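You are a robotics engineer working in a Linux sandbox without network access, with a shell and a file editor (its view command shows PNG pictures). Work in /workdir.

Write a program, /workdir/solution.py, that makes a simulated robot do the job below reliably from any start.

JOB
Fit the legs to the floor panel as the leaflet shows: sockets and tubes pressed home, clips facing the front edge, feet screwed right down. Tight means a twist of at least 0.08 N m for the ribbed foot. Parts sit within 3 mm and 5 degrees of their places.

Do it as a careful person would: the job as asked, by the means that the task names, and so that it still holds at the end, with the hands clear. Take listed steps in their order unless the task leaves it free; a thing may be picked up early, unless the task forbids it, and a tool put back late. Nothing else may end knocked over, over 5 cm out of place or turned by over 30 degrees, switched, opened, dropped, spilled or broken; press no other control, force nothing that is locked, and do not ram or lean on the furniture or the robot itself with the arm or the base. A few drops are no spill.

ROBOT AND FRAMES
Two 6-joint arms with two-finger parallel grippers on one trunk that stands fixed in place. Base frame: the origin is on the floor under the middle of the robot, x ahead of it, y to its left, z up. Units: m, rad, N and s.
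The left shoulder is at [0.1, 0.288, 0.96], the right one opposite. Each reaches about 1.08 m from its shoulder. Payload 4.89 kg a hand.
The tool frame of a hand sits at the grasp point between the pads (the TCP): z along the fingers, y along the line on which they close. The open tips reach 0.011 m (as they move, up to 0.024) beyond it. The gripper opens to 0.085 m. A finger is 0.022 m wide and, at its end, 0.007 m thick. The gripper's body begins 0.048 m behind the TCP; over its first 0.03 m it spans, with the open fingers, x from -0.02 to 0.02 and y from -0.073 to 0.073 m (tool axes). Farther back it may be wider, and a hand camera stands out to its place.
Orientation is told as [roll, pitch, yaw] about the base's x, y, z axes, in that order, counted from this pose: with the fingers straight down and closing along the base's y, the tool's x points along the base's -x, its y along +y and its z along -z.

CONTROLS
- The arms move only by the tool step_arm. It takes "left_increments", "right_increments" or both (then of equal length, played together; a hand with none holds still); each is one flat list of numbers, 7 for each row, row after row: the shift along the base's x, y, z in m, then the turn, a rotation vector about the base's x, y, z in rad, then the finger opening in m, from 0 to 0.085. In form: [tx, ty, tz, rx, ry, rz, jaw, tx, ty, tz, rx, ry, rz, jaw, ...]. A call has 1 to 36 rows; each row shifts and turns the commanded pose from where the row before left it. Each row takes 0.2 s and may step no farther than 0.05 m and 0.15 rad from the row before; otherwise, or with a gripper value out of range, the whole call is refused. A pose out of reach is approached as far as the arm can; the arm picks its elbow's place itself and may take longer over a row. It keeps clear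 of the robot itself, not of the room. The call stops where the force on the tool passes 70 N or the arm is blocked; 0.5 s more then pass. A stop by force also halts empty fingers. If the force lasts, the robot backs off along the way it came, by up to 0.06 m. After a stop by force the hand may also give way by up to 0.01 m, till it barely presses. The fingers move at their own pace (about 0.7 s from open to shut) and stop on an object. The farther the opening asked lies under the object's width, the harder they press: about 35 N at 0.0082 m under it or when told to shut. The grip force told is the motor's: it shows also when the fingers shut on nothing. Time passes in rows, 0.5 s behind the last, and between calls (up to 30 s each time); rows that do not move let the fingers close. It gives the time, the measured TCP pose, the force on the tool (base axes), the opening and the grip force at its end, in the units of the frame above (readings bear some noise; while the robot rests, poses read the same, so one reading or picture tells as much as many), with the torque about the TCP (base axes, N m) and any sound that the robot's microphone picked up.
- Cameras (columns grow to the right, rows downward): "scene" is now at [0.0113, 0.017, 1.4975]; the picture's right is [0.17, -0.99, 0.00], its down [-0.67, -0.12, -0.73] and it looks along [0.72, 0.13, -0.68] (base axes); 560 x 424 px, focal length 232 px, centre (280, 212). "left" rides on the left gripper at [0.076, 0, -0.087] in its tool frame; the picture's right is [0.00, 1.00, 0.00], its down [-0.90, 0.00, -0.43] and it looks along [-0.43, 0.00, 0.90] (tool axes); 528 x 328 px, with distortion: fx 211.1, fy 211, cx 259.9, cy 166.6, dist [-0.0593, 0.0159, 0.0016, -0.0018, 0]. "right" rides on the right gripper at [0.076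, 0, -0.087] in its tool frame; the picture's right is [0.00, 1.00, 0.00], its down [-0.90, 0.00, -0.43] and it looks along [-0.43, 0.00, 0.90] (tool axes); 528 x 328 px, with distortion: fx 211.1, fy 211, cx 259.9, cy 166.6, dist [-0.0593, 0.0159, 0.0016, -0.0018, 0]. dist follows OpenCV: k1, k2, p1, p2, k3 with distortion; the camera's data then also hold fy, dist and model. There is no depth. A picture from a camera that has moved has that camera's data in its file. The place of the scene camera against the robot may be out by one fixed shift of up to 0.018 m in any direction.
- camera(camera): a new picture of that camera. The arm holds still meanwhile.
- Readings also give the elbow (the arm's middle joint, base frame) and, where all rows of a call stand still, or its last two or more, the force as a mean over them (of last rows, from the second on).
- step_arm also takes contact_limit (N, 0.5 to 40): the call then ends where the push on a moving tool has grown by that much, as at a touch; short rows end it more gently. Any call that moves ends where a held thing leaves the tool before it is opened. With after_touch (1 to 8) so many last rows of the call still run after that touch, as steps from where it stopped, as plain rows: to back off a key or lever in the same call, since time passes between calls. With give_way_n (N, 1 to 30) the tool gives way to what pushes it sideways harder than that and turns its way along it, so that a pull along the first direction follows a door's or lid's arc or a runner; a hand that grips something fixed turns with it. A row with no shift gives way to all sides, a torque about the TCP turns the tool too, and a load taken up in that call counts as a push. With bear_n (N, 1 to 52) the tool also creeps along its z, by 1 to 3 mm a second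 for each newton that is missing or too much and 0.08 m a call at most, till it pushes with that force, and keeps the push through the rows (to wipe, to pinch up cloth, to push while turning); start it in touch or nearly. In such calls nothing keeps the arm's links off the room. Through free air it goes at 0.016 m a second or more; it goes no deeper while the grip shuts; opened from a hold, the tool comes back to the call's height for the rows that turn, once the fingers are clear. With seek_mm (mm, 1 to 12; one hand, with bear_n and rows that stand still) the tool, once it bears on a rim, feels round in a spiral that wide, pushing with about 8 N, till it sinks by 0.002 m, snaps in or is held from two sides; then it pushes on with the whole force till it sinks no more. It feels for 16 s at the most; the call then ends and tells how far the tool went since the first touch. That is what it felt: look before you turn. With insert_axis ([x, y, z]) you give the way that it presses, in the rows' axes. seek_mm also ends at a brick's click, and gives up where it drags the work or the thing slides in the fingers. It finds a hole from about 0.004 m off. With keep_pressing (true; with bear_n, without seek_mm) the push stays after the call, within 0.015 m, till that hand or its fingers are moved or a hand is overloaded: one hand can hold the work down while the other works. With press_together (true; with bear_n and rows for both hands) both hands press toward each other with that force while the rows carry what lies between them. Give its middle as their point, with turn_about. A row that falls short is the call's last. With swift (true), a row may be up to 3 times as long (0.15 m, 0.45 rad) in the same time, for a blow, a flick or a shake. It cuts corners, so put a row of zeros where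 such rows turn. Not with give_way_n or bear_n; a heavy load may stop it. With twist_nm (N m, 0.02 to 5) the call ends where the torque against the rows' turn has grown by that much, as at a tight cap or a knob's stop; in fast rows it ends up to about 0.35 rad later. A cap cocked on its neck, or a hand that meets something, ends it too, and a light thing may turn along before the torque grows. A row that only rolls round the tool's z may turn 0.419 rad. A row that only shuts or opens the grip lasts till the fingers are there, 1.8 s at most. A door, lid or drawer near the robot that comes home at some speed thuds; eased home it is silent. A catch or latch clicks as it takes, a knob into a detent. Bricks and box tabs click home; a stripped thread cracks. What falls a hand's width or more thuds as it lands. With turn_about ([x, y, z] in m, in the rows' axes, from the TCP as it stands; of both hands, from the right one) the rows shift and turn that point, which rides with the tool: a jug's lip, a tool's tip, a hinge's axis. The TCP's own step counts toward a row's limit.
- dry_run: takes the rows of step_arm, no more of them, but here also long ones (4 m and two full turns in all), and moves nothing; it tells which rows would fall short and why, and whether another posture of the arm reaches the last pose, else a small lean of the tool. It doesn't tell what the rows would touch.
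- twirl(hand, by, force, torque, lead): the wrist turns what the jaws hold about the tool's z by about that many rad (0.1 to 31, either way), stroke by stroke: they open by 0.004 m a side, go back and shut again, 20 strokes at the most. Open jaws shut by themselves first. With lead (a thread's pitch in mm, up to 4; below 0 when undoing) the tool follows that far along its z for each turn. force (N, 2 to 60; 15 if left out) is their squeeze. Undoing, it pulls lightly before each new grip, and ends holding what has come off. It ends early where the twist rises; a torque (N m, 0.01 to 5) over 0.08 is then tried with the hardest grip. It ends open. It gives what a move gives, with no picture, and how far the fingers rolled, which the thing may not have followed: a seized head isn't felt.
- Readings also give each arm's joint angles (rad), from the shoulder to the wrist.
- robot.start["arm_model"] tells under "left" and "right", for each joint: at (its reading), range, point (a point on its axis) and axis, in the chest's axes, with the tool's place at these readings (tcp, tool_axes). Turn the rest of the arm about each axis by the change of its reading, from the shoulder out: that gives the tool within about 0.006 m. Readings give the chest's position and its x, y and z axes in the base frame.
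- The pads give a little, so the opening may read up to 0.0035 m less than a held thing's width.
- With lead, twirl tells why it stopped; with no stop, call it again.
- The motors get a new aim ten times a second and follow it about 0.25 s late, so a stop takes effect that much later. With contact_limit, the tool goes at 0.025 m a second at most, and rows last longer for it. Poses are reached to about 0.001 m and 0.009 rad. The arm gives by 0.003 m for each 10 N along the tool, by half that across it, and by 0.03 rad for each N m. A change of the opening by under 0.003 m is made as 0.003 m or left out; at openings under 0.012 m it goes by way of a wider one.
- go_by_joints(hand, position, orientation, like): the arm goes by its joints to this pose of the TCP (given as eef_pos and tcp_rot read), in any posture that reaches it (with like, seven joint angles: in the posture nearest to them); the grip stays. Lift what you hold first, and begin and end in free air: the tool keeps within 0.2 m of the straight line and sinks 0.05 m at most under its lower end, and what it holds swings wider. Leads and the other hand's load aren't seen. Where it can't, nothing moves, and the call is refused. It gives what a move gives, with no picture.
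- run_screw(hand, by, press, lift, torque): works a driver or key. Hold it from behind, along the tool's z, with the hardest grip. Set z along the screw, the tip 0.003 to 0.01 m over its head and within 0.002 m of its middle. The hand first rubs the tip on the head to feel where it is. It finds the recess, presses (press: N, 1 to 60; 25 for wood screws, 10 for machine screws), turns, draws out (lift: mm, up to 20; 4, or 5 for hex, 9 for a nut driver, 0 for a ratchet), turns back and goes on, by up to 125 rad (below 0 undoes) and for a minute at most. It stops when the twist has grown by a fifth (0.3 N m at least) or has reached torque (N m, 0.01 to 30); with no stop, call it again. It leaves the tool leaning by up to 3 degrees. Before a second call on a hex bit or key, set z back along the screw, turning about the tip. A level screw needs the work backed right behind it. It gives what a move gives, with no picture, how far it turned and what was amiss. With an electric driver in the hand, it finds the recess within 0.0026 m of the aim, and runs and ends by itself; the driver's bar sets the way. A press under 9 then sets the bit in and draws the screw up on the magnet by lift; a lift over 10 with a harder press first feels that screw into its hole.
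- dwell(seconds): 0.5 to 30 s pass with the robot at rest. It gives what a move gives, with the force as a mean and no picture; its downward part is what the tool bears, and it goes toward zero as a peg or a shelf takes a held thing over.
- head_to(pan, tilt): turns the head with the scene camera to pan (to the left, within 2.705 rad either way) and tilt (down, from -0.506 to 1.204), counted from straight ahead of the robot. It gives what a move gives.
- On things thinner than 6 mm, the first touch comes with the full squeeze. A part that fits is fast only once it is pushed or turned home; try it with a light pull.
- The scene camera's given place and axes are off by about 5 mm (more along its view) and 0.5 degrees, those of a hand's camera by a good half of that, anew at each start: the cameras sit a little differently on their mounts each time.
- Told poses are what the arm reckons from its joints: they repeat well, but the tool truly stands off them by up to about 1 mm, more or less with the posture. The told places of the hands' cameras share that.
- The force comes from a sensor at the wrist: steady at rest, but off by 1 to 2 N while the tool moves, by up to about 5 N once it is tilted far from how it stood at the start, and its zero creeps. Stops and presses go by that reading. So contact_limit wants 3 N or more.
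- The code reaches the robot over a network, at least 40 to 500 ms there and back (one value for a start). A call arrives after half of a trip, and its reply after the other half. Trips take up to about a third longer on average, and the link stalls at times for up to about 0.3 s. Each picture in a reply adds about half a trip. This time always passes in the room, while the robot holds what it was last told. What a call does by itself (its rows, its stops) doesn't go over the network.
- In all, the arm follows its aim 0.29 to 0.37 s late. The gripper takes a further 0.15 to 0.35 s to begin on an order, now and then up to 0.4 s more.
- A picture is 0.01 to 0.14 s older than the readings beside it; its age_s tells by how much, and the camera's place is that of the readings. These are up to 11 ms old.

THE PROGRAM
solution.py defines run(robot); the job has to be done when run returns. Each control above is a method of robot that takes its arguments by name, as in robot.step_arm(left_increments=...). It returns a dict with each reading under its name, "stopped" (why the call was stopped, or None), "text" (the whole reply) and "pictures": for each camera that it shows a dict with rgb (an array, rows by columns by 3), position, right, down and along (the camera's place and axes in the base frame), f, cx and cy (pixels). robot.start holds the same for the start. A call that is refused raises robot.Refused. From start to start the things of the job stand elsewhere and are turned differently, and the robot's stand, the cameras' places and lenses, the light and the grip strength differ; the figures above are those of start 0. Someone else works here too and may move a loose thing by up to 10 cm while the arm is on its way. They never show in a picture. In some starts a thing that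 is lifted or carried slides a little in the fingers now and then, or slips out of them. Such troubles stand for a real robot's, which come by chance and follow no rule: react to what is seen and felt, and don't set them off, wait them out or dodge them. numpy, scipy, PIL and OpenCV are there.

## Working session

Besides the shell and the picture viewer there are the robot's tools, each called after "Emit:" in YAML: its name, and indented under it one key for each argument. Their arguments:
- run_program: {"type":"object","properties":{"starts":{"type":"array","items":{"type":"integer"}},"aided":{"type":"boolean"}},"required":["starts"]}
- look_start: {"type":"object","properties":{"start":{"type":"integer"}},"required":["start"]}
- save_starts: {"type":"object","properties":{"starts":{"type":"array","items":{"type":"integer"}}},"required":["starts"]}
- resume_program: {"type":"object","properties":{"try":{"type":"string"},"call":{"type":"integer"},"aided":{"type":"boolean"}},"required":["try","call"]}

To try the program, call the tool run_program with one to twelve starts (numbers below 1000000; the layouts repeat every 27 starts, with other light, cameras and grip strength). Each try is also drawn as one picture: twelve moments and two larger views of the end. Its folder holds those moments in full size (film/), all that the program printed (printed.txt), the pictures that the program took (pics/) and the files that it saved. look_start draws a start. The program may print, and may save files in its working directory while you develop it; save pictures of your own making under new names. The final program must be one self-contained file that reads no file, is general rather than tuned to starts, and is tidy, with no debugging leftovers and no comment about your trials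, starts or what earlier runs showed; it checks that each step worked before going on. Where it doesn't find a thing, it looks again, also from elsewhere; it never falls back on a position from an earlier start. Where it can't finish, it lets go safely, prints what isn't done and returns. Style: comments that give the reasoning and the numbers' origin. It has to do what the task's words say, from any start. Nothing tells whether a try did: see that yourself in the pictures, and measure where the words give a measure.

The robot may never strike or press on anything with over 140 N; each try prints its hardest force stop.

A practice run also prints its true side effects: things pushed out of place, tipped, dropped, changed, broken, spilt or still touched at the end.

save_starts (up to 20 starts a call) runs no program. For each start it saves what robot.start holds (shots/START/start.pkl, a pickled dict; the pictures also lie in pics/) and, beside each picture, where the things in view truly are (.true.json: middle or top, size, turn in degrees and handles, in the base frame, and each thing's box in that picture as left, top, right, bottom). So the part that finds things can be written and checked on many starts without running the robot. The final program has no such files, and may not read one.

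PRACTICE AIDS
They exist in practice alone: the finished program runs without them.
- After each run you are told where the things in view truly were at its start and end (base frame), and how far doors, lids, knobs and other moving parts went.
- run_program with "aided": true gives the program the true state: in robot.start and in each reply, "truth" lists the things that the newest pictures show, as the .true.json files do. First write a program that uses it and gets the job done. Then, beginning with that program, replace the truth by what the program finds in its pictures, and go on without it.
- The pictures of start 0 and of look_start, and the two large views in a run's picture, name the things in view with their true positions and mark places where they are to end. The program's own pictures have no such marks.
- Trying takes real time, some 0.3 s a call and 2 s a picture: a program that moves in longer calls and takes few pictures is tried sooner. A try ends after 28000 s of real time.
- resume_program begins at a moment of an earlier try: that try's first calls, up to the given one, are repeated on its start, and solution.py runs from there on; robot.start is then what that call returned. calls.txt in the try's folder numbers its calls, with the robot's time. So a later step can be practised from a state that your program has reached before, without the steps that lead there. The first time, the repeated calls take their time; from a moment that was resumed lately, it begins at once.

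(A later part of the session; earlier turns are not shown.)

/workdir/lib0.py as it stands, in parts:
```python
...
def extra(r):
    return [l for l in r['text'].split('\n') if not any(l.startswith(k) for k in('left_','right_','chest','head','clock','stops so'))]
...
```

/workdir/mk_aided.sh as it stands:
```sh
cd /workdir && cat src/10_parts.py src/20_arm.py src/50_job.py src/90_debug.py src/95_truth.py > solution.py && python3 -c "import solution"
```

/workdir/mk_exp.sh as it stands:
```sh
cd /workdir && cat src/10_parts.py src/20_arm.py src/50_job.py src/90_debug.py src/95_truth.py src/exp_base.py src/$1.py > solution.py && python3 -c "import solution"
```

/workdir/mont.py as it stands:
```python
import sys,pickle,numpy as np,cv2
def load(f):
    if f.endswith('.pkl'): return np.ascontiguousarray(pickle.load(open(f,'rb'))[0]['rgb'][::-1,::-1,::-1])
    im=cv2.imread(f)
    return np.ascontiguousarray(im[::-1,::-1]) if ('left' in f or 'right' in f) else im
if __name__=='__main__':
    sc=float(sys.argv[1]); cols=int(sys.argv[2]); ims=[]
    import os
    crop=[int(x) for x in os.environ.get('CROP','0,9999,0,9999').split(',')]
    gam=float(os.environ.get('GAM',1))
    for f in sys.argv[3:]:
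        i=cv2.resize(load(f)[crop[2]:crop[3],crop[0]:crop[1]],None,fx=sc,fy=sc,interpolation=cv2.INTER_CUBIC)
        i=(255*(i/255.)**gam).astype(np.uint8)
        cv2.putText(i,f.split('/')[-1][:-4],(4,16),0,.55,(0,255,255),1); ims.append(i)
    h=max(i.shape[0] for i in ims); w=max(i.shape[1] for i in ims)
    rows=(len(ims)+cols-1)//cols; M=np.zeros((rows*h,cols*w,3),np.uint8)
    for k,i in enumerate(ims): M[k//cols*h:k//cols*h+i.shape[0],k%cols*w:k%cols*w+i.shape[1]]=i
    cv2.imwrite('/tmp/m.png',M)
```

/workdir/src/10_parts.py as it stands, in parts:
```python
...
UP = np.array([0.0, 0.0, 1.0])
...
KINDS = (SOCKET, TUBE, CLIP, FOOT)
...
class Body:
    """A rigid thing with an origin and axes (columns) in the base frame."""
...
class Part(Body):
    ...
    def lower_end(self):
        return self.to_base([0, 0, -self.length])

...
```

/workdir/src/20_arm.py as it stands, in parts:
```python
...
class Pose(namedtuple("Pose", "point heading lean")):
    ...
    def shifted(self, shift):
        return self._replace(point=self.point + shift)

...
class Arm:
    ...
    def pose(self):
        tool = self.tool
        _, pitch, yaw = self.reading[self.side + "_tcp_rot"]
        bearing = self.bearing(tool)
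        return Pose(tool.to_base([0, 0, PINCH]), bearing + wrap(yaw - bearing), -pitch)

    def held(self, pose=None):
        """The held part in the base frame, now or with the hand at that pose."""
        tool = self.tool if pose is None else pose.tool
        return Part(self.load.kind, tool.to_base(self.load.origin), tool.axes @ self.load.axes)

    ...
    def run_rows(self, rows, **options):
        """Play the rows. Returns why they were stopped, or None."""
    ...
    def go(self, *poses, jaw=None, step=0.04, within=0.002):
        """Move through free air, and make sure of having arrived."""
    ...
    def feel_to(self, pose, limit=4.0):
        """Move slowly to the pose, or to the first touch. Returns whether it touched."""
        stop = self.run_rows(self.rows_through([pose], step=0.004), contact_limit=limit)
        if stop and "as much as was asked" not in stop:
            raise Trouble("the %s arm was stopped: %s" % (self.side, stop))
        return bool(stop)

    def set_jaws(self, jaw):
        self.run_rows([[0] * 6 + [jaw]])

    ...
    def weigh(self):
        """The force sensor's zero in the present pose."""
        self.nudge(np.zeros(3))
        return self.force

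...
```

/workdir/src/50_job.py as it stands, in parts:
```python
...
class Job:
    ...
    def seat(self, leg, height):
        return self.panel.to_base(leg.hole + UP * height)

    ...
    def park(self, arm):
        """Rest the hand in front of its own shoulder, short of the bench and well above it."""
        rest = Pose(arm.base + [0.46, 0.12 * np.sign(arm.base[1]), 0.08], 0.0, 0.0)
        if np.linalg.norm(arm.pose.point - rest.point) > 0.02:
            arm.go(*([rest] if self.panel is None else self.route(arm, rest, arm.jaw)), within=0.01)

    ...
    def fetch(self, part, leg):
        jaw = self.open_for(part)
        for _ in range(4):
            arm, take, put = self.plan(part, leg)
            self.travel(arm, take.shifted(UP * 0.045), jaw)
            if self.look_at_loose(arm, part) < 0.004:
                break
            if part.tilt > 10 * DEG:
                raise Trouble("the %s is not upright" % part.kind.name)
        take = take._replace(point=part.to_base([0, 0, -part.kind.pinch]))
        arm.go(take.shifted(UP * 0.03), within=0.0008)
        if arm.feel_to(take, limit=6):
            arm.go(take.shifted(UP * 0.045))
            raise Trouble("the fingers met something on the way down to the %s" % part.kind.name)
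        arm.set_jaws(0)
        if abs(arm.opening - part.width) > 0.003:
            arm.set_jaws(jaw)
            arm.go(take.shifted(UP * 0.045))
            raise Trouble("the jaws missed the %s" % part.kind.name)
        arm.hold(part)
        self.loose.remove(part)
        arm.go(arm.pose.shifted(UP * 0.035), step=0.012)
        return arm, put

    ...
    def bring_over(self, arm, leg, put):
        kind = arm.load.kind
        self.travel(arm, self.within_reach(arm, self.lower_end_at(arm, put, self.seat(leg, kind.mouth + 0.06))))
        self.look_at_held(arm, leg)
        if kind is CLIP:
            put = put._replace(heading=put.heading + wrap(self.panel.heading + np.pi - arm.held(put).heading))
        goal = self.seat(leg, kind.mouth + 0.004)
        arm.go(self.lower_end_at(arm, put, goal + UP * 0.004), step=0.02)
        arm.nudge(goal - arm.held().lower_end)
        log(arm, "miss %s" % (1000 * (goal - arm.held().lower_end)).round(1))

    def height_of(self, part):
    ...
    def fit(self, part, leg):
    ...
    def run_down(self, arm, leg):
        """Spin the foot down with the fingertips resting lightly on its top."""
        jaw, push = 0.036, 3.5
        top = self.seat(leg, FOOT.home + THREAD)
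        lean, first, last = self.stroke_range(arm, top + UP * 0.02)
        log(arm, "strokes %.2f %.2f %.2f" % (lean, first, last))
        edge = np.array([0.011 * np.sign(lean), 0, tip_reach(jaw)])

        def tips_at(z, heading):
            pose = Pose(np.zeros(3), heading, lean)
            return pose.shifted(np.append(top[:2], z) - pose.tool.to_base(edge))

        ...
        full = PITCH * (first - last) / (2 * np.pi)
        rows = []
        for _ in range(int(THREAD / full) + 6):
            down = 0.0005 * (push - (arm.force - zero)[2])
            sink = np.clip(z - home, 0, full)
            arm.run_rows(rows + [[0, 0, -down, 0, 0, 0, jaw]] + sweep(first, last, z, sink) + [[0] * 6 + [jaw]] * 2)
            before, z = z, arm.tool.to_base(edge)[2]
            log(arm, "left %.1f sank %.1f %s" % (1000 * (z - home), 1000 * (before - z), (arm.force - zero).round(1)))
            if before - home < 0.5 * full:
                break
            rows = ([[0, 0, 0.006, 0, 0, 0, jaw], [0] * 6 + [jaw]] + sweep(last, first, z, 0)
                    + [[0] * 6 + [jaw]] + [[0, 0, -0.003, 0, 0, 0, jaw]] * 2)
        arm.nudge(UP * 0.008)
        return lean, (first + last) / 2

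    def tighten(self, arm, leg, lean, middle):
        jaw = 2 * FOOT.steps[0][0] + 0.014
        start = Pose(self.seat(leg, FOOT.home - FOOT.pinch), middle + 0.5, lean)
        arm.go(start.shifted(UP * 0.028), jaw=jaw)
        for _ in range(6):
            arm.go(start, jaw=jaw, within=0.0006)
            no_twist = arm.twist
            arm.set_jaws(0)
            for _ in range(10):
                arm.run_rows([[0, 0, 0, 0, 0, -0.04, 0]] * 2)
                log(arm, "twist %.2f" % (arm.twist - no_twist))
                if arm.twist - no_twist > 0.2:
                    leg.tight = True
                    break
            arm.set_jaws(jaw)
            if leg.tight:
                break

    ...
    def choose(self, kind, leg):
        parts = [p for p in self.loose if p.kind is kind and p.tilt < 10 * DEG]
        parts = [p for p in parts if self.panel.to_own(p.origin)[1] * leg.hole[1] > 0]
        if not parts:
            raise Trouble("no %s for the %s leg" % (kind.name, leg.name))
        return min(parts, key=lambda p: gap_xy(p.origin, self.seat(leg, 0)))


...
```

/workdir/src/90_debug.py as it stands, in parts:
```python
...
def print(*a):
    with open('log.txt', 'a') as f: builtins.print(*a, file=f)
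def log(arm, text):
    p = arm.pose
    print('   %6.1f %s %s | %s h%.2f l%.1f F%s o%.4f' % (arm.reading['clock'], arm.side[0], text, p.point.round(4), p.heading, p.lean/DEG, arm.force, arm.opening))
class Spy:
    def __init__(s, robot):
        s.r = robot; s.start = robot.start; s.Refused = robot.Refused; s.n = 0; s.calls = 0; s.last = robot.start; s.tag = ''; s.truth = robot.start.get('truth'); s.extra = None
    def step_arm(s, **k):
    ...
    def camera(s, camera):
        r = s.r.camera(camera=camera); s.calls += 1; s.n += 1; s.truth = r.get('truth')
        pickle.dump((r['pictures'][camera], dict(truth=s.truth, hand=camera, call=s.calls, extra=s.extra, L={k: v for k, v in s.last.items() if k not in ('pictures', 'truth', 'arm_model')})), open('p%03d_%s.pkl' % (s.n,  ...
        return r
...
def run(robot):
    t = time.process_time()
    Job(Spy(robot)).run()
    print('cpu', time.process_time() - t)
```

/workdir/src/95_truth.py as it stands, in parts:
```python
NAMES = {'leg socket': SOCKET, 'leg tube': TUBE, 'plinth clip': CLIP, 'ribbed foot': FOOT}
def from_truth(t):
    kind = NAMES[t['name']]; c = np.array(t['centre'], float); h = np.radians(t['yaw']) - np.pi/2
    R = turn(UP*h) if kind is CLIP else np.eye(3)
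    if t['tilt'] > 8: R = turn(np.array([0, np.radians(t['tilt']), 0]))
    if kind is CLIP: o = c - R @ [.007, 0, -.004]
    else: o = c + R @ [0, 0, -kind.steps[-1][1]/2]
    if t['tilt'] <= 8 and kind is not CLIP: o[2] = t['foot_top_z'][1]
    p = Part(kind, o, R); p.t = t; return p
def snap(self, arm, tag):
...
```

```bash
cd /workdir && for s in 3:493.5 5:481.6 4:432.9; do awk -v t=${s#*:} '$2>t-12 && $2<t+1' runs/025_start${s%:*}/calls.txt | paste - - - - - - -; done
```

```text
256 485.9 s step_arm	257 487.4 s step_arm	258 488.9 s step_arm	259 489.1 s camera	260 493.5 s step_arm	261 493.7 s camera	
250 473.4 s step_arm	251 474.9 s step_arm	252 476.4 s step_arm	253 476.6 s camera	254 481.6 s step_arm	255 481.8 s camera	
210 424.7 s step_arm	211 426.2 s step_arm	212 427.8 s step_arm	213 428.1 s camera	214 432.9 s step_arm	215 433.1 s camera	
```

Emit:
resume_program:
  try: "025_start3"
  call: 259
  aided: true

```text
start 3: the program ran to its end; ended at 1146 s after 268 calls; force stops 0; side effects: none; picture: runs/033_start3/film.png
truly, at the start (base frame, m): plinth clip middle [0.913, 0.548, 0.766], turned -90.0 degrees; plinth clip middle [0.898, -0.224, 0.766], turned -179.0 degrees; leg socket middle [0.727, 0.432, 0.771], turned -90.0 degrees; leg tube middle [0.915, 0.41, 0.804], turned -90.0 degrees; ribbed foot middle [0.82, 0.432, 0.778], turned -90.0 degrees; leg socket middle [0.727, 0.527, 0.771], turned -90.0 degrees; leg tube middle [0.915, 0.475, 0.804], turned -90.0 degrees; ribbed foot middle [0.82, 0.527, 0.778], turned -90.0 degrees; leg socket middle [0.727, -0.092, 0.771], turned -90.0 degrees; leg tube middle [0.915, -0.07, 0.804], turned -90.0 degrees; ribbed foot middle [0.82, -0.092, 0.778], turned -90.0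 degrees; leg socket middle [0.727, -0.187, 0.771], turned -90.0 degrees; leg tube middle [0.915, -0.135, 0.804], turned -90.0 degrees; ribbed foot middle [0.82, -0.187, 0.778], turned -90.0 degrees
truly, at the end (base frame, m): plinth clip middle [0.743, 0.306, 0.81], turned -92.0 degrees; plinth clip middle [0.742, 0.037, 0.81], turned -90.0 degrees; leg socket middle [0.89, 0.306, 0.778], turned -100.0 degrees; leg tube middle [0.89, 0.306, 0.827], turned -136.0 degrees; ribbed foot middle [0.89, 0.306, 0.881], turned -105.0 degrees; leg socket middle [0.75, 0.306, 0.778], turned -105.0 degrees; leg tube middle [0.749, 0.305, 0.827], turned -107.0 degrees; ribbed foot middle [0.749, 0.305, 0.881], turned -110.0 degrees; leg socket middle [0.889, 0.036, 0.778], turned -77.0 degrees; leg tube middle [0.89, 0.036, 0.827], turned -130.0 degrees; ribbed foot middle [0.89, 0.036, 0.881], turned -88.0 degrees; leg socket middle [0.749, 0.036, 0.778], turned -76.0 degrees; leg tube middle [0.749, 0.036, 0.827], turned -75.0 degrees; ribbed foot middle [0.749, 0.036, 0.881], turned -75.0 degrees; unit floor panel middle [0.819, 0.171, 0.761], turned -90.0 degrees; leg kit board middle [0.815, 0.171, 0.758], turned -90.0 degrees
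```

```bash
cd /workdir && for d in $(ls -d runs/* | tail -1); do echo $d; grep -E "push|^         |^rear|^front|heard|Trace|CHANGED" $d/log.txt | cut -c1-110 | sed "s/'snap'/s/g; s/'pop'/p/g" | paste - - ; done
```

```text
runs/033_start3
rear right	   push 6 [-0.4 -0.3  4.8] [0.05 0.03 0.04] []
         [ 2.  -0.6  4.7] [-0.13 -0.08  0.09] []	         [ 1.  -0.5  4.4] [-0.18  0.    0.03] []
         [ 0.7 -0.8  5.1] [-0.11  0.07  0.07] []	   push 9 [-1.3 -0.9  7.9] [0.24 0.03 0.06] []
         [ 1.1 -1.   8.3] [0.06 0.16 0.11] []	         [0.  0.1 9.3] [-0.06  0.03  0.14] []
         [ 0.5 -0.2  7.3] [0.05 0.06 0.14] []	   push 12 [-1.4  1.8  9.3] [-0.05  0.02 -0.02] []
         [-1.3  0.8  9.6] [0.04 0.02 0.14] []	      [call 71 687.1 heard p]
         [ 0.   1.4 10.1] [0.08 0.11 0.  ] [p]	         [-0.2  2.1  9.5] [0.03 0.06 0.02] [p]
      [call 73 690.2 heard s]	rear left
      [call 96 734.1 heard p]	      [call 97 742.2 heard s]
   push 6 [-0.4  0.   5.2] [-0.03  0.14 -0.01] [p, s]	         [0.2 0.1 4.4] [-0.05  0.04  0.09] [p, s]
         [-0.2 -0.5  5. ] [0.01 0.04 0.1 ] [p, s]	         [-0.2  0.9  5.6] [-0.1   0.05  0.01] [p, s]
   push 9 [-1.6  0.3  6.6] [ 0.   -0.1   0.01] [p, s]	         [-1.9  0.   8.3] [ 0.02 -0.1   0.15] [p, s]
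         [-1.3  0.2  8.6] [-0.03  0.05  0.15] [p, s]	         [-0.1 -0.5  8.3] [0.02 0.04 0.12] [p, s]
   push 12 [-1.2 -0.3 11. ] [ 0.12 -0.02  0.01] [p, s]	         [-0.8 -0.3 10.8] [0.04 0.02 0.17] [p, s]
         [-1.1 -0.2 12.6] [0.06 0.02 0.  ] [p, s]	         [ 0.5  0.2 10.2] [0.   0.11 0.17] [p, s]
front right	   push 6 [-0.5 -0.3  6.3] [-0.02  0.    0.01] []
         [ 0.1 -0.2  5.8] [-0.01 -0.01  0.09] []	         [0.1 0.1 6.1] [-0.05  0.01  0.08] []
         [-0.5 -0.2  6.5] [-0.05 -0.07  0.08] []	   push 9 [-1.  -0.4  9.7] [-0.02  0.04  0.  ] []
         [ 0.  -0.4  9.1] [-0.02  0.02  0.16] []	         [ 0.2 -0.3  9.4] [ 0.   -0.03  0.17] []
         [0.5 0.1 9.4] [-0.07  0.    0.1 ] []	   push 12 [-0.8 -0.3 10.9] [-0.09  0.15  0.  ] []
         [ 0.  -0.5 10.3] [-0.06  0.13  0.15] []	         [-0.5 -0.8 10.9] [0.01 0.16 0.14] []
         [-0.7 -1.2 10.4] [-0.04  0.09  0.13] []	front left
   push 6 [0.3 0.3 4.3] [ 0.03 -0.1   0.  ] []	         [ 0.9 -1.9  5.8] [ 0.07 -0.09  0.08] []
         [-1.5  0.5  7.1] [-0.02 -0.04  0.12] []	         [-0.9 -0.2  6.7] [ 0.01 -0.07  0.11] []
   push 9 [ 0.1 -0.4  8.5] [0.11 0.14 0.03] []	         [ 0.4 -0.5 10.3] [0.14 0.05 0.17] []
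         [ 0.3 -3.4  9. ] [0.16 0.02 0.17] []	      [call 253 1124.1 heard p]
         [ 0.3 -1.8  9.2] [ 0.04 -0.01  0.04] [p]	      [call 254 1125.8 heard s]
   push 12 [-0.5 -0.2 12. ] [-0.01  0.14 -0.03] [p, s]	         [-0.3 -0.1 11.3] [0.02 0.08 0.15] [p, s]
         [-0.3 -2.2 11. ] [ 0.08 -0.09  0.18] [p, s]	      [call 263 1139.8 heard p]
         [-0.7 -1.2 11. ] [-0.04  0.09  0.05] [p, s, p]	      [call 264 1141.4 heard s]
```

```bash
cd /workdir && ls runs/025_start5/*.pkl | xargs -n1 basename | tr '\n' ' '; python3 mont.py 1 3 runs/025_start{3,4,5}/p002_survey.pkl runs/025_start{9,4,5}/p010_survey.pkl runs/025_start{3,9}/p004_cal.pkl runs/025_start4/p020_lost.pkl
```

```text
p001_scene.pkl p002_survey.pkl p003_survey.pkl p004_cal.pkl p005_cal.pkl p006_cal.pkl p007_cal.pkl p008_cal.pkl p009_cal.pkl p010_survey.pkl p011_survey.pkl p012_cal.pkl p013_cal.pkl p014_cal.pkl p015_cal.pkl p016_cal.pkl p017_cal.pkl p018_socket_near.pkl p019_socket_held.pkl p020_done.pkl p021_socket_near.pkl p022_socket_held.pkl p023_done.pkl p024_socket_near.pkl p025_socket_held.pkl p026_done.pkl p027_socket_near.pkl p028_socket_held.pkl p029_done.pkl p030_tube_near.pkl p031_tube_held.pkl p032_done.pkl p033_tube_near.pkl p034_tube_held.pkl p035_done.pkl p036_tube_near.pkl p037_tube_held.pkl p038_done.pkl p039_tube_near.pkl p040_tube_held.pkl p041_done.pkl p042_clip_near.pkl p043_clip_held.pkl p044_done.pkl p045_clip_near.pkl p046_clip_held.pkl p047_done.pkl p048_foot_near.pkl p049_foot_held.pkl p050_done.pkl p051_foot_near.pkl p052_foot_held.pkl p053_done.pkl p054_foot_near.pkl p055_foot_held.pkl p056_done.pkl p057_foot_near.pkl p058_foot_held.pkl p059_done.pkl p060_final.pkl p061_final.pkl p062_final.pkl p063_final.pkl 
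```

View /tmp/m.png

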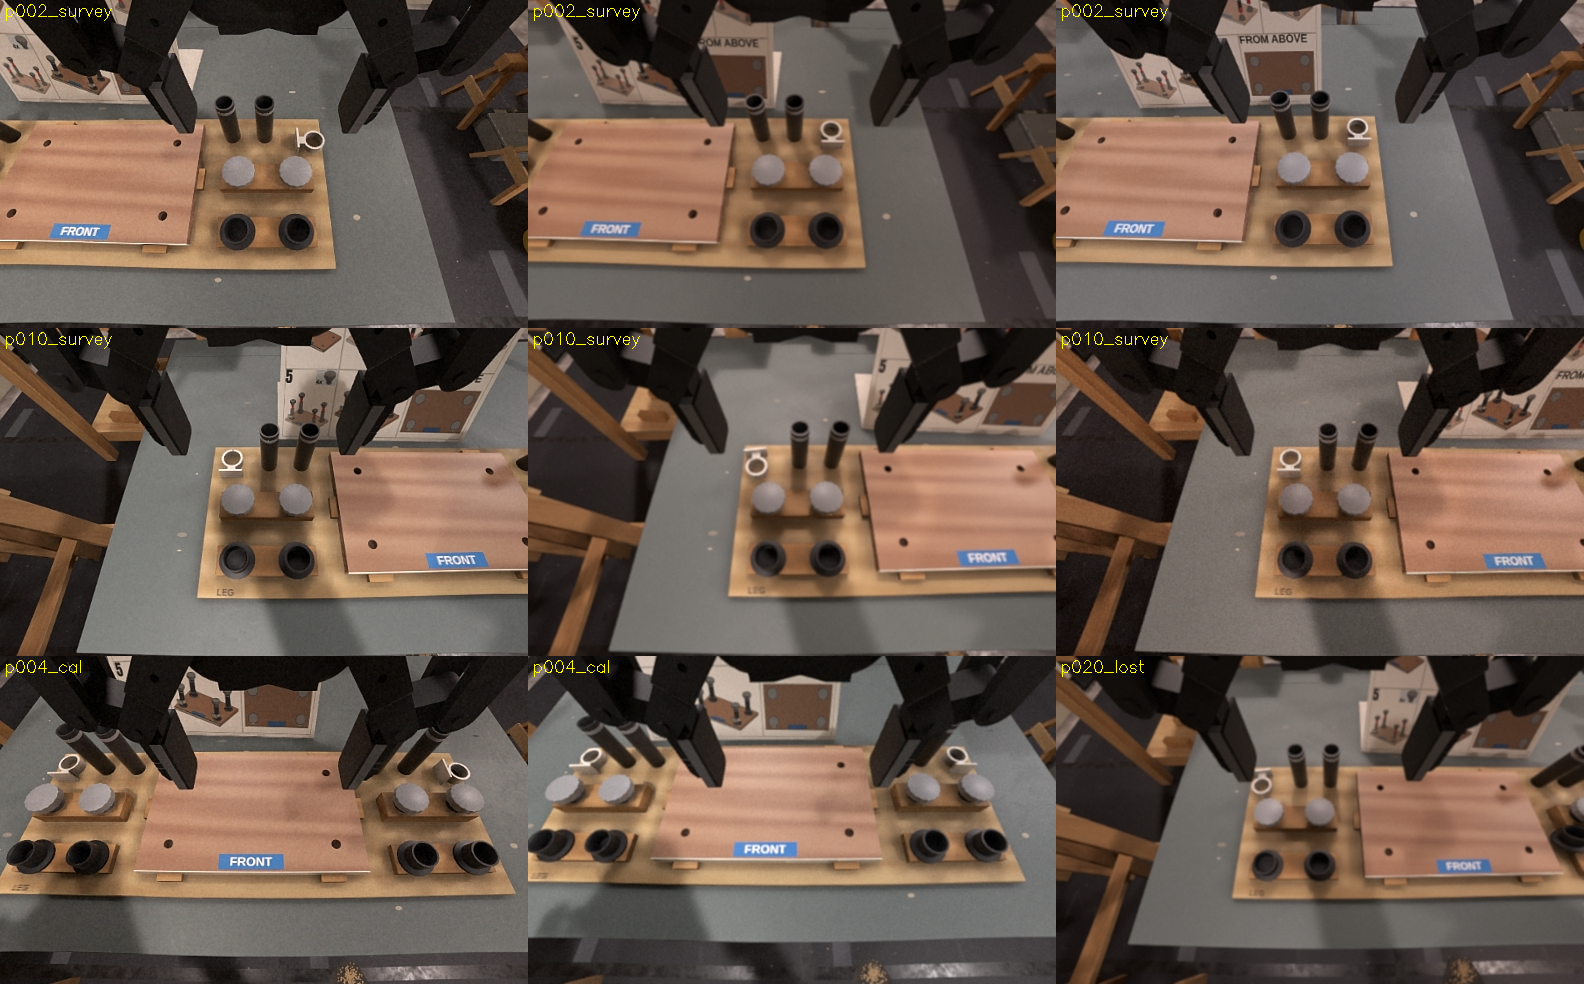

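```bash
cd /workdir && python3 mont.py 1 3 runs/025_start5/p0{18,19,20,30,31,32,42,43,44,48,49,50}*.pkl
```

```text
(no output)
```

View /tmp/m.png

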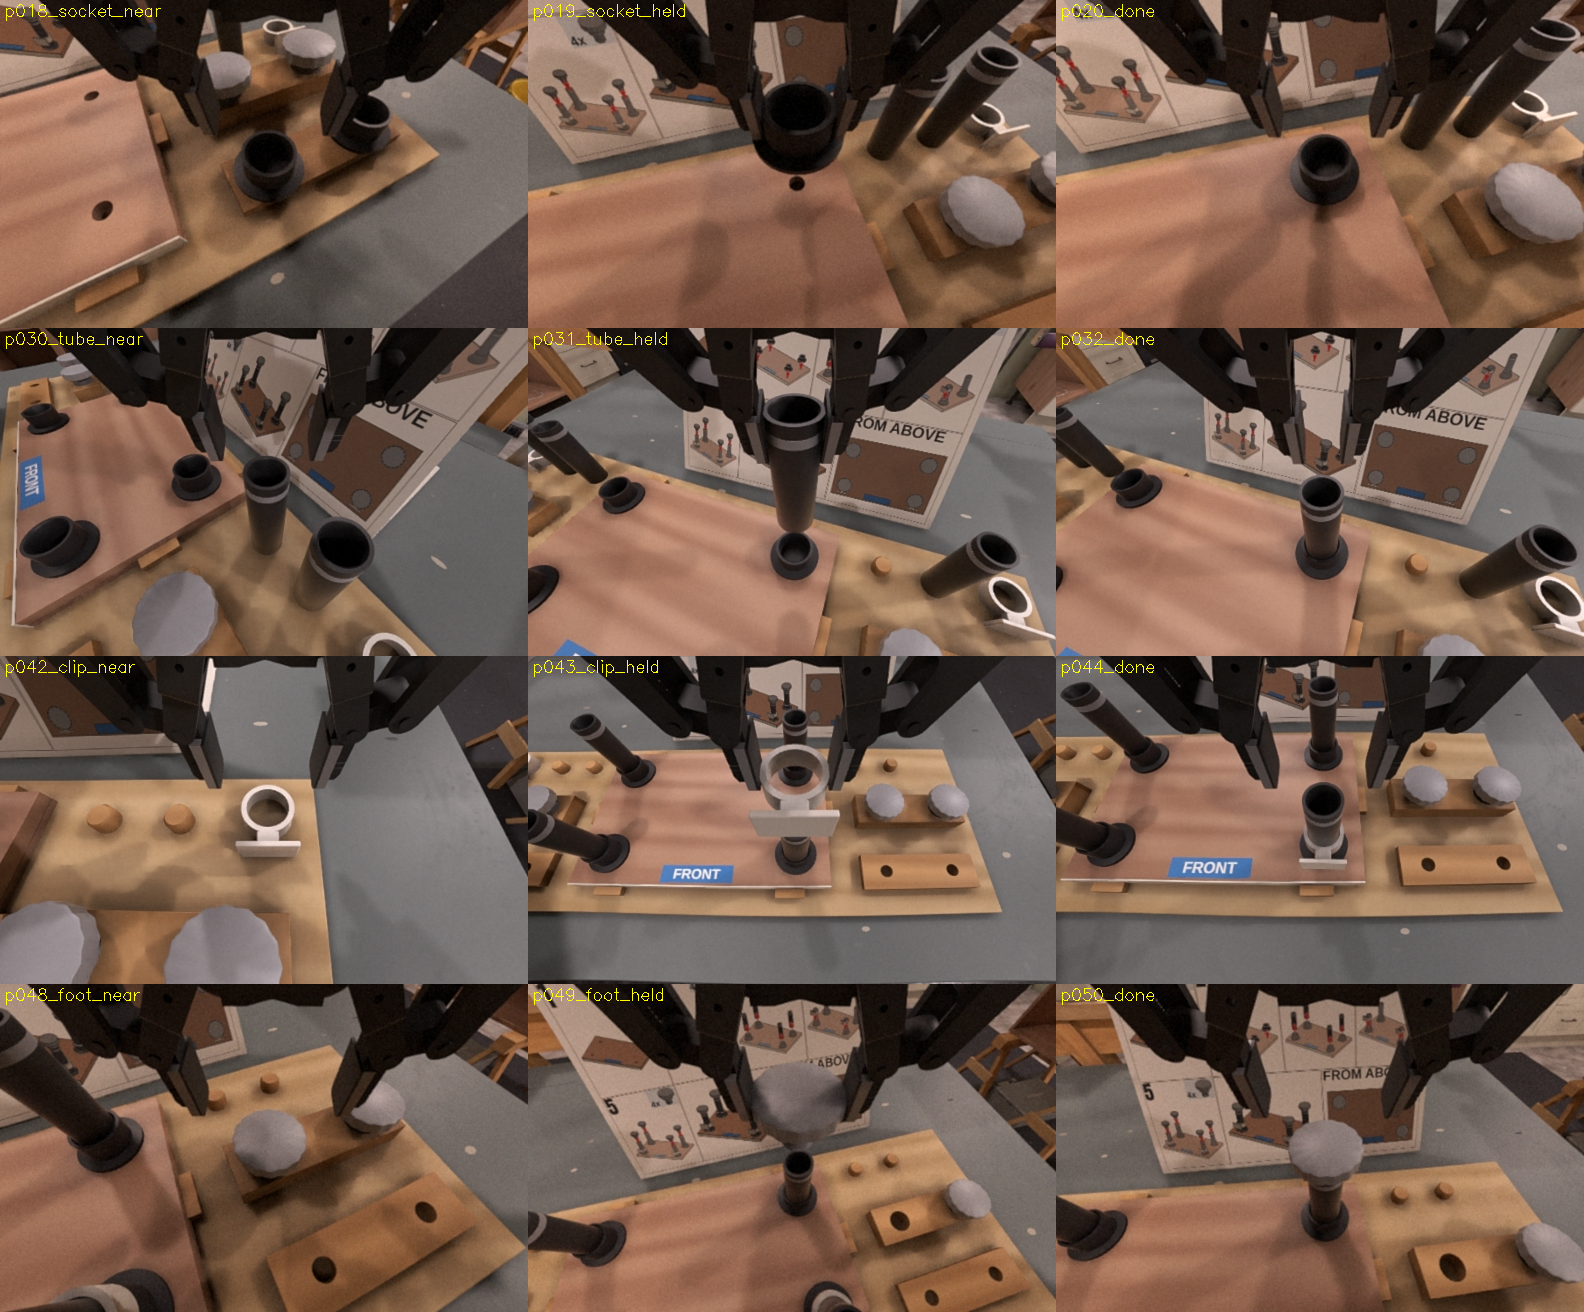

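```bash
cd /workdir && cat > src/exp9.py <<'E'
def run(robot):
    j = Job(Spy(robot))
    for arm in j.arms: j.park(arm)
    snap(j, None, 'scene'); j.panel = Body([.82, .17, .77]); c = j.panel.origin
    j.pegs = [c + [.095, y, .006] for y in (.24, .305, -.24, -.305)]
    j.loose = [from_truth(t) for t in j.robot.truth if t['name'] in NAMES]
    leg = j.legs[3]; bring = Job.bring_over
    def probe(self, arm, leg, put):
        bring(self, arm, leg, put); kind = arm.load.kind; p0 = arm.pose; zero = arm.weigh()
        for d in ((1.2, 0), (-1.2, 0), (0, 1.2), (0, -1.2), (2, 0), (-2, 0), (0, 2), (0, -2), (3, 0), (0, -3)):
            p = p0.shifted(np.array([*d, 0])*.001); arm.go(p.shifted(UP*.004)); arm.go(p, within=.0006); at = arm.pose.point - p0.point; zero = arm.weigh()
            t = arm.feel_to(p.shifted(-UP*.010), limit=3); arm.weigh()
            print('  ', kind.name, d, (at[:2]*1000).round(1), 'touch', t, 'depth %.1f' % (1000*(self.seat(leg, kind.mouth)[2] - arm.held().lower_end[2])), ((arm.pose.point - p0.point)[:2]*1000).round(1), (arm.force - zero).round(1), arm.sounds); arm.sounds.clear()
            arm.go(p)
        arm.go(p0.shifted(UP*.004)); arm.go(p0, within=.0006)
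    Job.bring_over = probe; Job.screw_down = lambda *a: 0
    for kind in KINDS: j.fit(j.choose(kind, leg), leg)
E
sh mk_exp.sh exp9
```

```text
(no output)
```

Emit:
run_program:
  starts: [5]
  aided: true

```text
start 5: the program ran to its end; ended at 516 s after 375 calls; force stops 0; side effects: none; picture: runs/034_start5/film.png
truly, at the start (base frame, m): plinth clip middle [0.913, 0.548, 0.766], turned -90.0 degrees; plinth clip middle [0.913, -0.208, 0.766], turned -90.0 degrees; leg socket middle [0.727, 0.432, 0.771], turned -90.0 degrees; leg tube middle [0.915, 0.41, 0.804], turned -90.0 degrees; ribbed foot middle [0.82, 0.432, 0.778], turned -90.0 degrees; leg socket middle [0.727, 0.527, 0.771], turned -90.0 degrees; leg tube middle [0.915, 0.475, 0.804], turned -90.0 degrees; ribbed foot middle [0.82, 0.527, 0.778], turned -90.0 degrees; leg socket middle [0.727, -0.092, 0.771], turned -90.0 degrees; leg tube middle [0.915, -0.07, 0.804], turned -90.0 degrees; ribbed foot middle [0.82, -0.092, 0.778], turned -90.0 degrees; leg socket middle [0.727, -0.187, 0.771], turned -90.0 degrees; leg tube middle [0.915, -0.135, 0.804], turned -90.0 degrees; ribbed foot middle [0.82, -0.187, 0.778], turned -90.0 degrees
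truly, at the end (base frame, m): plinth clip middle [0.742, 0.305, 0.81], turned -92.0 degrees; plinth clip middle [0.913, -0.208, 0.766], turned -90.0 degrees; leg socket middle [0.749, 0.304, 0.778], turned -102.0 degrees; leg tube middle [0.749, 0.305, 0.828], turned -132.0 degrees; ribbed foot middle [0.749, 0.305, 0.898], turned -101.0 degrees; leg socket middle [0.727, 0.527, 0.771], turned -90.0 degrees; leg tube middle [0.915, 0.475, 0.804], turned -90.0 degrees; ribbed foot middle [0.82, 0.527, 0.778], turned -90.0 degrees; leg socket middle [0.727, -0.092, 0.771], turned -90.0 degrees; leg tube middle [0.915, -0.07, 0.804], turned -90.0 degrees; ribbed foot middle [0.82, -0.092, 0.778], turned -90.0 degrees; leg socket middle [0.727, -0.187, 0.771], turned -90.0 degrees; leg tube middle [0.915, -0.135, 0.804], turned -90.0 degrees; ribbed foot middle [0.82, -0.187, 0.778], turned -90.0 degrees; unit floor panel middle [0.82, 0.17, 0.761], turned -90.0 degrees; leg kit board middle [0.815, 0.17, 0.758], turned -90.0 degrees
```

```bash
cd /workdir && for d in $(ls -d runs/* | tail -1); do echo $d; grep -E "depth|Trace|touch|SLID" $d/log.txt | cut -c1-120 ; done
```

```text
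runs/034_start5
   socket (1.2, 0) [1.3 0.3] touch True depth 0.8 [0.9 0.2] [-0.1 -0.3  0.6] []
   socket (-1.2, 0) [-0.9 -0.4] touch True depth 4.8 [-0.7 -0.2] [-0.2 -0.4  0.3] []
   socket (0, 1.2) [-0.2  0.8] touch True depth -0.1 [0.1 0.8] [-0.1  0.5  1. ] []
   socket (0, -1.2) [-0.2 -1.2] touch False depth 6.1 [ 0.4 -1.3] [ 0.2 -0.2  0.1] []
   socket (2, 0) [ 2.1 -0.4] touch True depth 0.1 [ 2.  -0.4] [ 0.1 -0.3  0.3] []
   socket (-2, 0) [-1.7 -0.1] touch True depth 1.0 [-1.4  0. ] [ 0.2 -0.2  0. ] []
   socket (0, 2) [0.2 2.2] touch True depth 0.1 [0.3 2.2] [0.1 0.3 0.1] []
   socket (0, -2) [ 0.3 -1.9] touch False depth 6.3 [-0.5 -1.4] [0.2 2.  0.8] []
   socket (3, 0) [3.2 0.3] touch True depth -0.0 [3.2 0.2] [0.4 0.  0.5] []
   socket (0, -3) [-0. -3.] touch True depth 0.1 [ 0.2 -2.7] [0.  0.2 0.2] []
    125.8 l touch 8.5 mm high | [0.7505 0.3057 0.796 ] h0.01 l-0.0 F[ 0.1 -0.1 -0.9] o0.0400
   tube (1.2, 0) [1.5 0. ] touch False depth 6.5 [1.1 0.1] [-0.5 -0.6  0.6] ['snap']
   tube (-1.2, 0) [-1.3  0.4] touch False depth 5.9 [-1.8  0.1] [1.4 0.5 0.6] []
   tube (0, 1.2) [-0.2  1. ] touch False depth 5.9 [-0.4  1.1] [-0.5  0.   0.6] []
   tube (0, -1.2) [ 0.5 -0.9] touch True depth 3.5 [-0.1 -1. ] [-0.4  2.1  0.1] []
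   tube (2, 0) [1.8 0.2] touch True depth 1.0 [ 1.9 -0.3] [-0.2  0.2 -0.6] []
   tube (-2, 0) [-2.2 -0.1] touch True depth 1.9 [-1.9  0. ] [ 0.   0.2 -0.2] []
   tube (0, 2) [-0.3  1.7] touch True depth 2.8 [-0.2  1.9] [ 0.2 -2.1  0.4] []
   tube (0, -2) [ 0.1 -1.7] touch True depth 1.5 [ 0.  -1.8] [-0.1  0.  -0.4] []
   tube (3, 0) [ 2.6 -0. ] touch True depth 0.3 [ 3.2 -0. ] [-0.3 -0.4  0.6] []
   tube (0, -3) [-0.1 -2.8] touch True depth 2.2 [ 0.6 -2.5] [-0.7  2.6  0.7] []
    255.9 l touch 1.2 mm high | [0.7494 0.3053 0.8617] h0.02 l0.1 F[ 0.3 -0.6  1.6] o0.0312
   clip (1.2, 0) [0.9 0.3] touch True depth 1.8 [ 1.2 -0.8] [ 0.2 -0.2  0.1] ['snap']
   clip (-1.2, 0) [-1.5 -0.4] touch False depth 5.9 [-1.3 -0.2] [ 0.4 -0.1  0.2] []
   clip (0, 1.2) [-0.2  1.1] touch True depth 1.6 [0.4 0.2] [-0.4 -0.2  0. ] []
   clip (0, -1.2) [ 0.  -1.2] touch False depth 5.6 [ 0.1 -0.9] [ 0.4  0.2 -0.3] []
   clip (2, 0) [ 2.4 -0.4] touch True depth -0.1 [ 2.7 -0.1] [ 0.2 -0.2 -0.3] []
   clip (-2, 0) [-1.7  0.4] touch True depth -1.6 [-1.6  0.6] [-0.2  0.  -0.3] []
   clip (0, 2) [0.  1.9] touch True depth 2.2 [0.2 1.9] [ 0.2 -0.1 -0.9] ['pop']
   clip (0, -2) [ 0.1 -1.6] touch True depth 5.9 [ 0.2 -1.7] [-0.1  2.3 -0.1] ['snap']
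   clip (3, 0) [3. 0.] touch True depth 1.2 [3.1 0.2] [ 0.1  0.1 -0.4] []
   clip (0, -3) [-0.4 -2.8] touch True depth -2.7 [-0.  -3.7] [-0.4  0.1  0.1] []
    387.9 l touch 0.1 mm high | [0.7494 0.306  0.8283] h0.52 l-0.1 F[-0.1 -0.8  0.1] o0.0416
   foot (1.2, 0) [0.9 0.2] touch True depth 3.9 [0.5 0.3] [-0.2  0.3 -0.4] ['pop']
   foot (-1.2, 0) [-1.3  0.2] touch True depth 4.5 [-1.  -0.2] [ 0.1 -0.3  0. ] []
   foot (0, 1.2) [0.1 1.1] touch True depth -2.8 [-0.2  1. ] [-0.7 -0.9 -0.3] []
   foot (0, -1.2) [-0.5 -1. ] touch True depth 4.5 [ 0.4 -0.9] [-0.3  0.4  0.8] []
   foot (2, 0) [ 2. -0.] touch True depth 4.6 [ 2.2 -0.3] [1.6 0.4 0.8] []
   foot (-2, 0) [-1.8 -0.1] touch True depth 4.4 [-2.2 -0.2] [-1.7  0.2  0.5] []
   foot (0, 2) [-0.2  2. ] touch True depth -1.8 [0.1 1.7] [ 0.2 -0.2 -3. ] []
   foot (0, -2) [ 0.2 -1.8] touch True depth -2.8 [ 0.  -2.6] [ 0.6 -0.4 -1.6] []
   foot (3, 0) [ 3.1 -0.5] touch True depth -3.8 [ 3.2 -0.4] [ 0.5 -0.3 -2.3] []
   foot (0, -3) [-0.2 -3.2] touch True depth -3.2 [ 0.  -2.7] [0.7 1.9 0.5] []
    512.8 l touch 0.8 mm high | [0.7486 0.3057 0.9169] h0.00 l0.1 F[ 0.4 -1.  -0.4] o0.0528
```

```bash
cd /workdir && python3 - <<'E'
s=open('src/50_job.py').read()
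s=s.replace("jaw, push = 0.036, 3.5","jaw, push = 0.036, 2.2")
s=s.replace('''        log(arm, "miss %s" % (1000 * (goal - arm.held().lower_end)).round(1))''','''        log(arm, "miss %s" % (1000 * (goal - arm.held().lower_end)).round(1))
        snap(self, arm, kind.name + '_mouth')''')
s=s.replace('''        zero = arm.weigh()
        if not arm.feel_to(tips_at(top[2] - 0.006, first), limit=3):''','''        zero = arm.weigh()
        self.robot.tag = 'foot_top'; self.robot.camera(camera=arm.side)
        if not arm.feel_to(tips_at(top[2] - 0.006, first), limit=3.5):''')
s=s.replace('''        for _ in range(6):
            arm.go(start, jaw=jaw, within=0.0006)
''','''        for _ in range(3):
            arm.go(start, jaw=jaw, within=0.0006)
            self.robot.tag = 'foot_low'; self.robot.camera(camera=arm.side)
''')
s=s.replace('''            arm.set_jaws(0)
            for _ in range(10):
                arm.run_rows([[0, 0, 0, 0, 0, -0.04, 0]] * 2)''','''            arm.set_jaws(0)
            for _ in range(12):
                if arm.sounds[-1:] == ['pop']: break
                arm.run_rows([[0, 0, 0, 0, 0, -0.03, 0]])''')
s=s.replace("arm.twist - no_twist > 0.2","arm.twist - no_twist > 0.15")
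s=s.replace("if before - home < 0.5 * full:","if before - home < 0.3 * full + 0.0003:")
open('src/50_job.py','w').write(s)
s=open('src/90_debug.py').read()
s=s.replace("extra=s.extra,","extra=s.extra(),").replace("s.extra = None","s.extra = lambda: None")
s=s.replace("    Job(Spy(robot)).run()","    j = Job(Spy(robot)); j.robot.extra = lambda: {a.side: (a.load.kind.name, a.load.origin, a.load.axes) for a in j.arms if a.load is not None}\n    j.run()")
open('src/90_debug.py','w').write(s)
E
sh mk_aided.sh; df -h /workdir | tail -1; du -sh runs
```

```text
/dev/vda        252G  2.0G   80G   3% /
558M	runs
```

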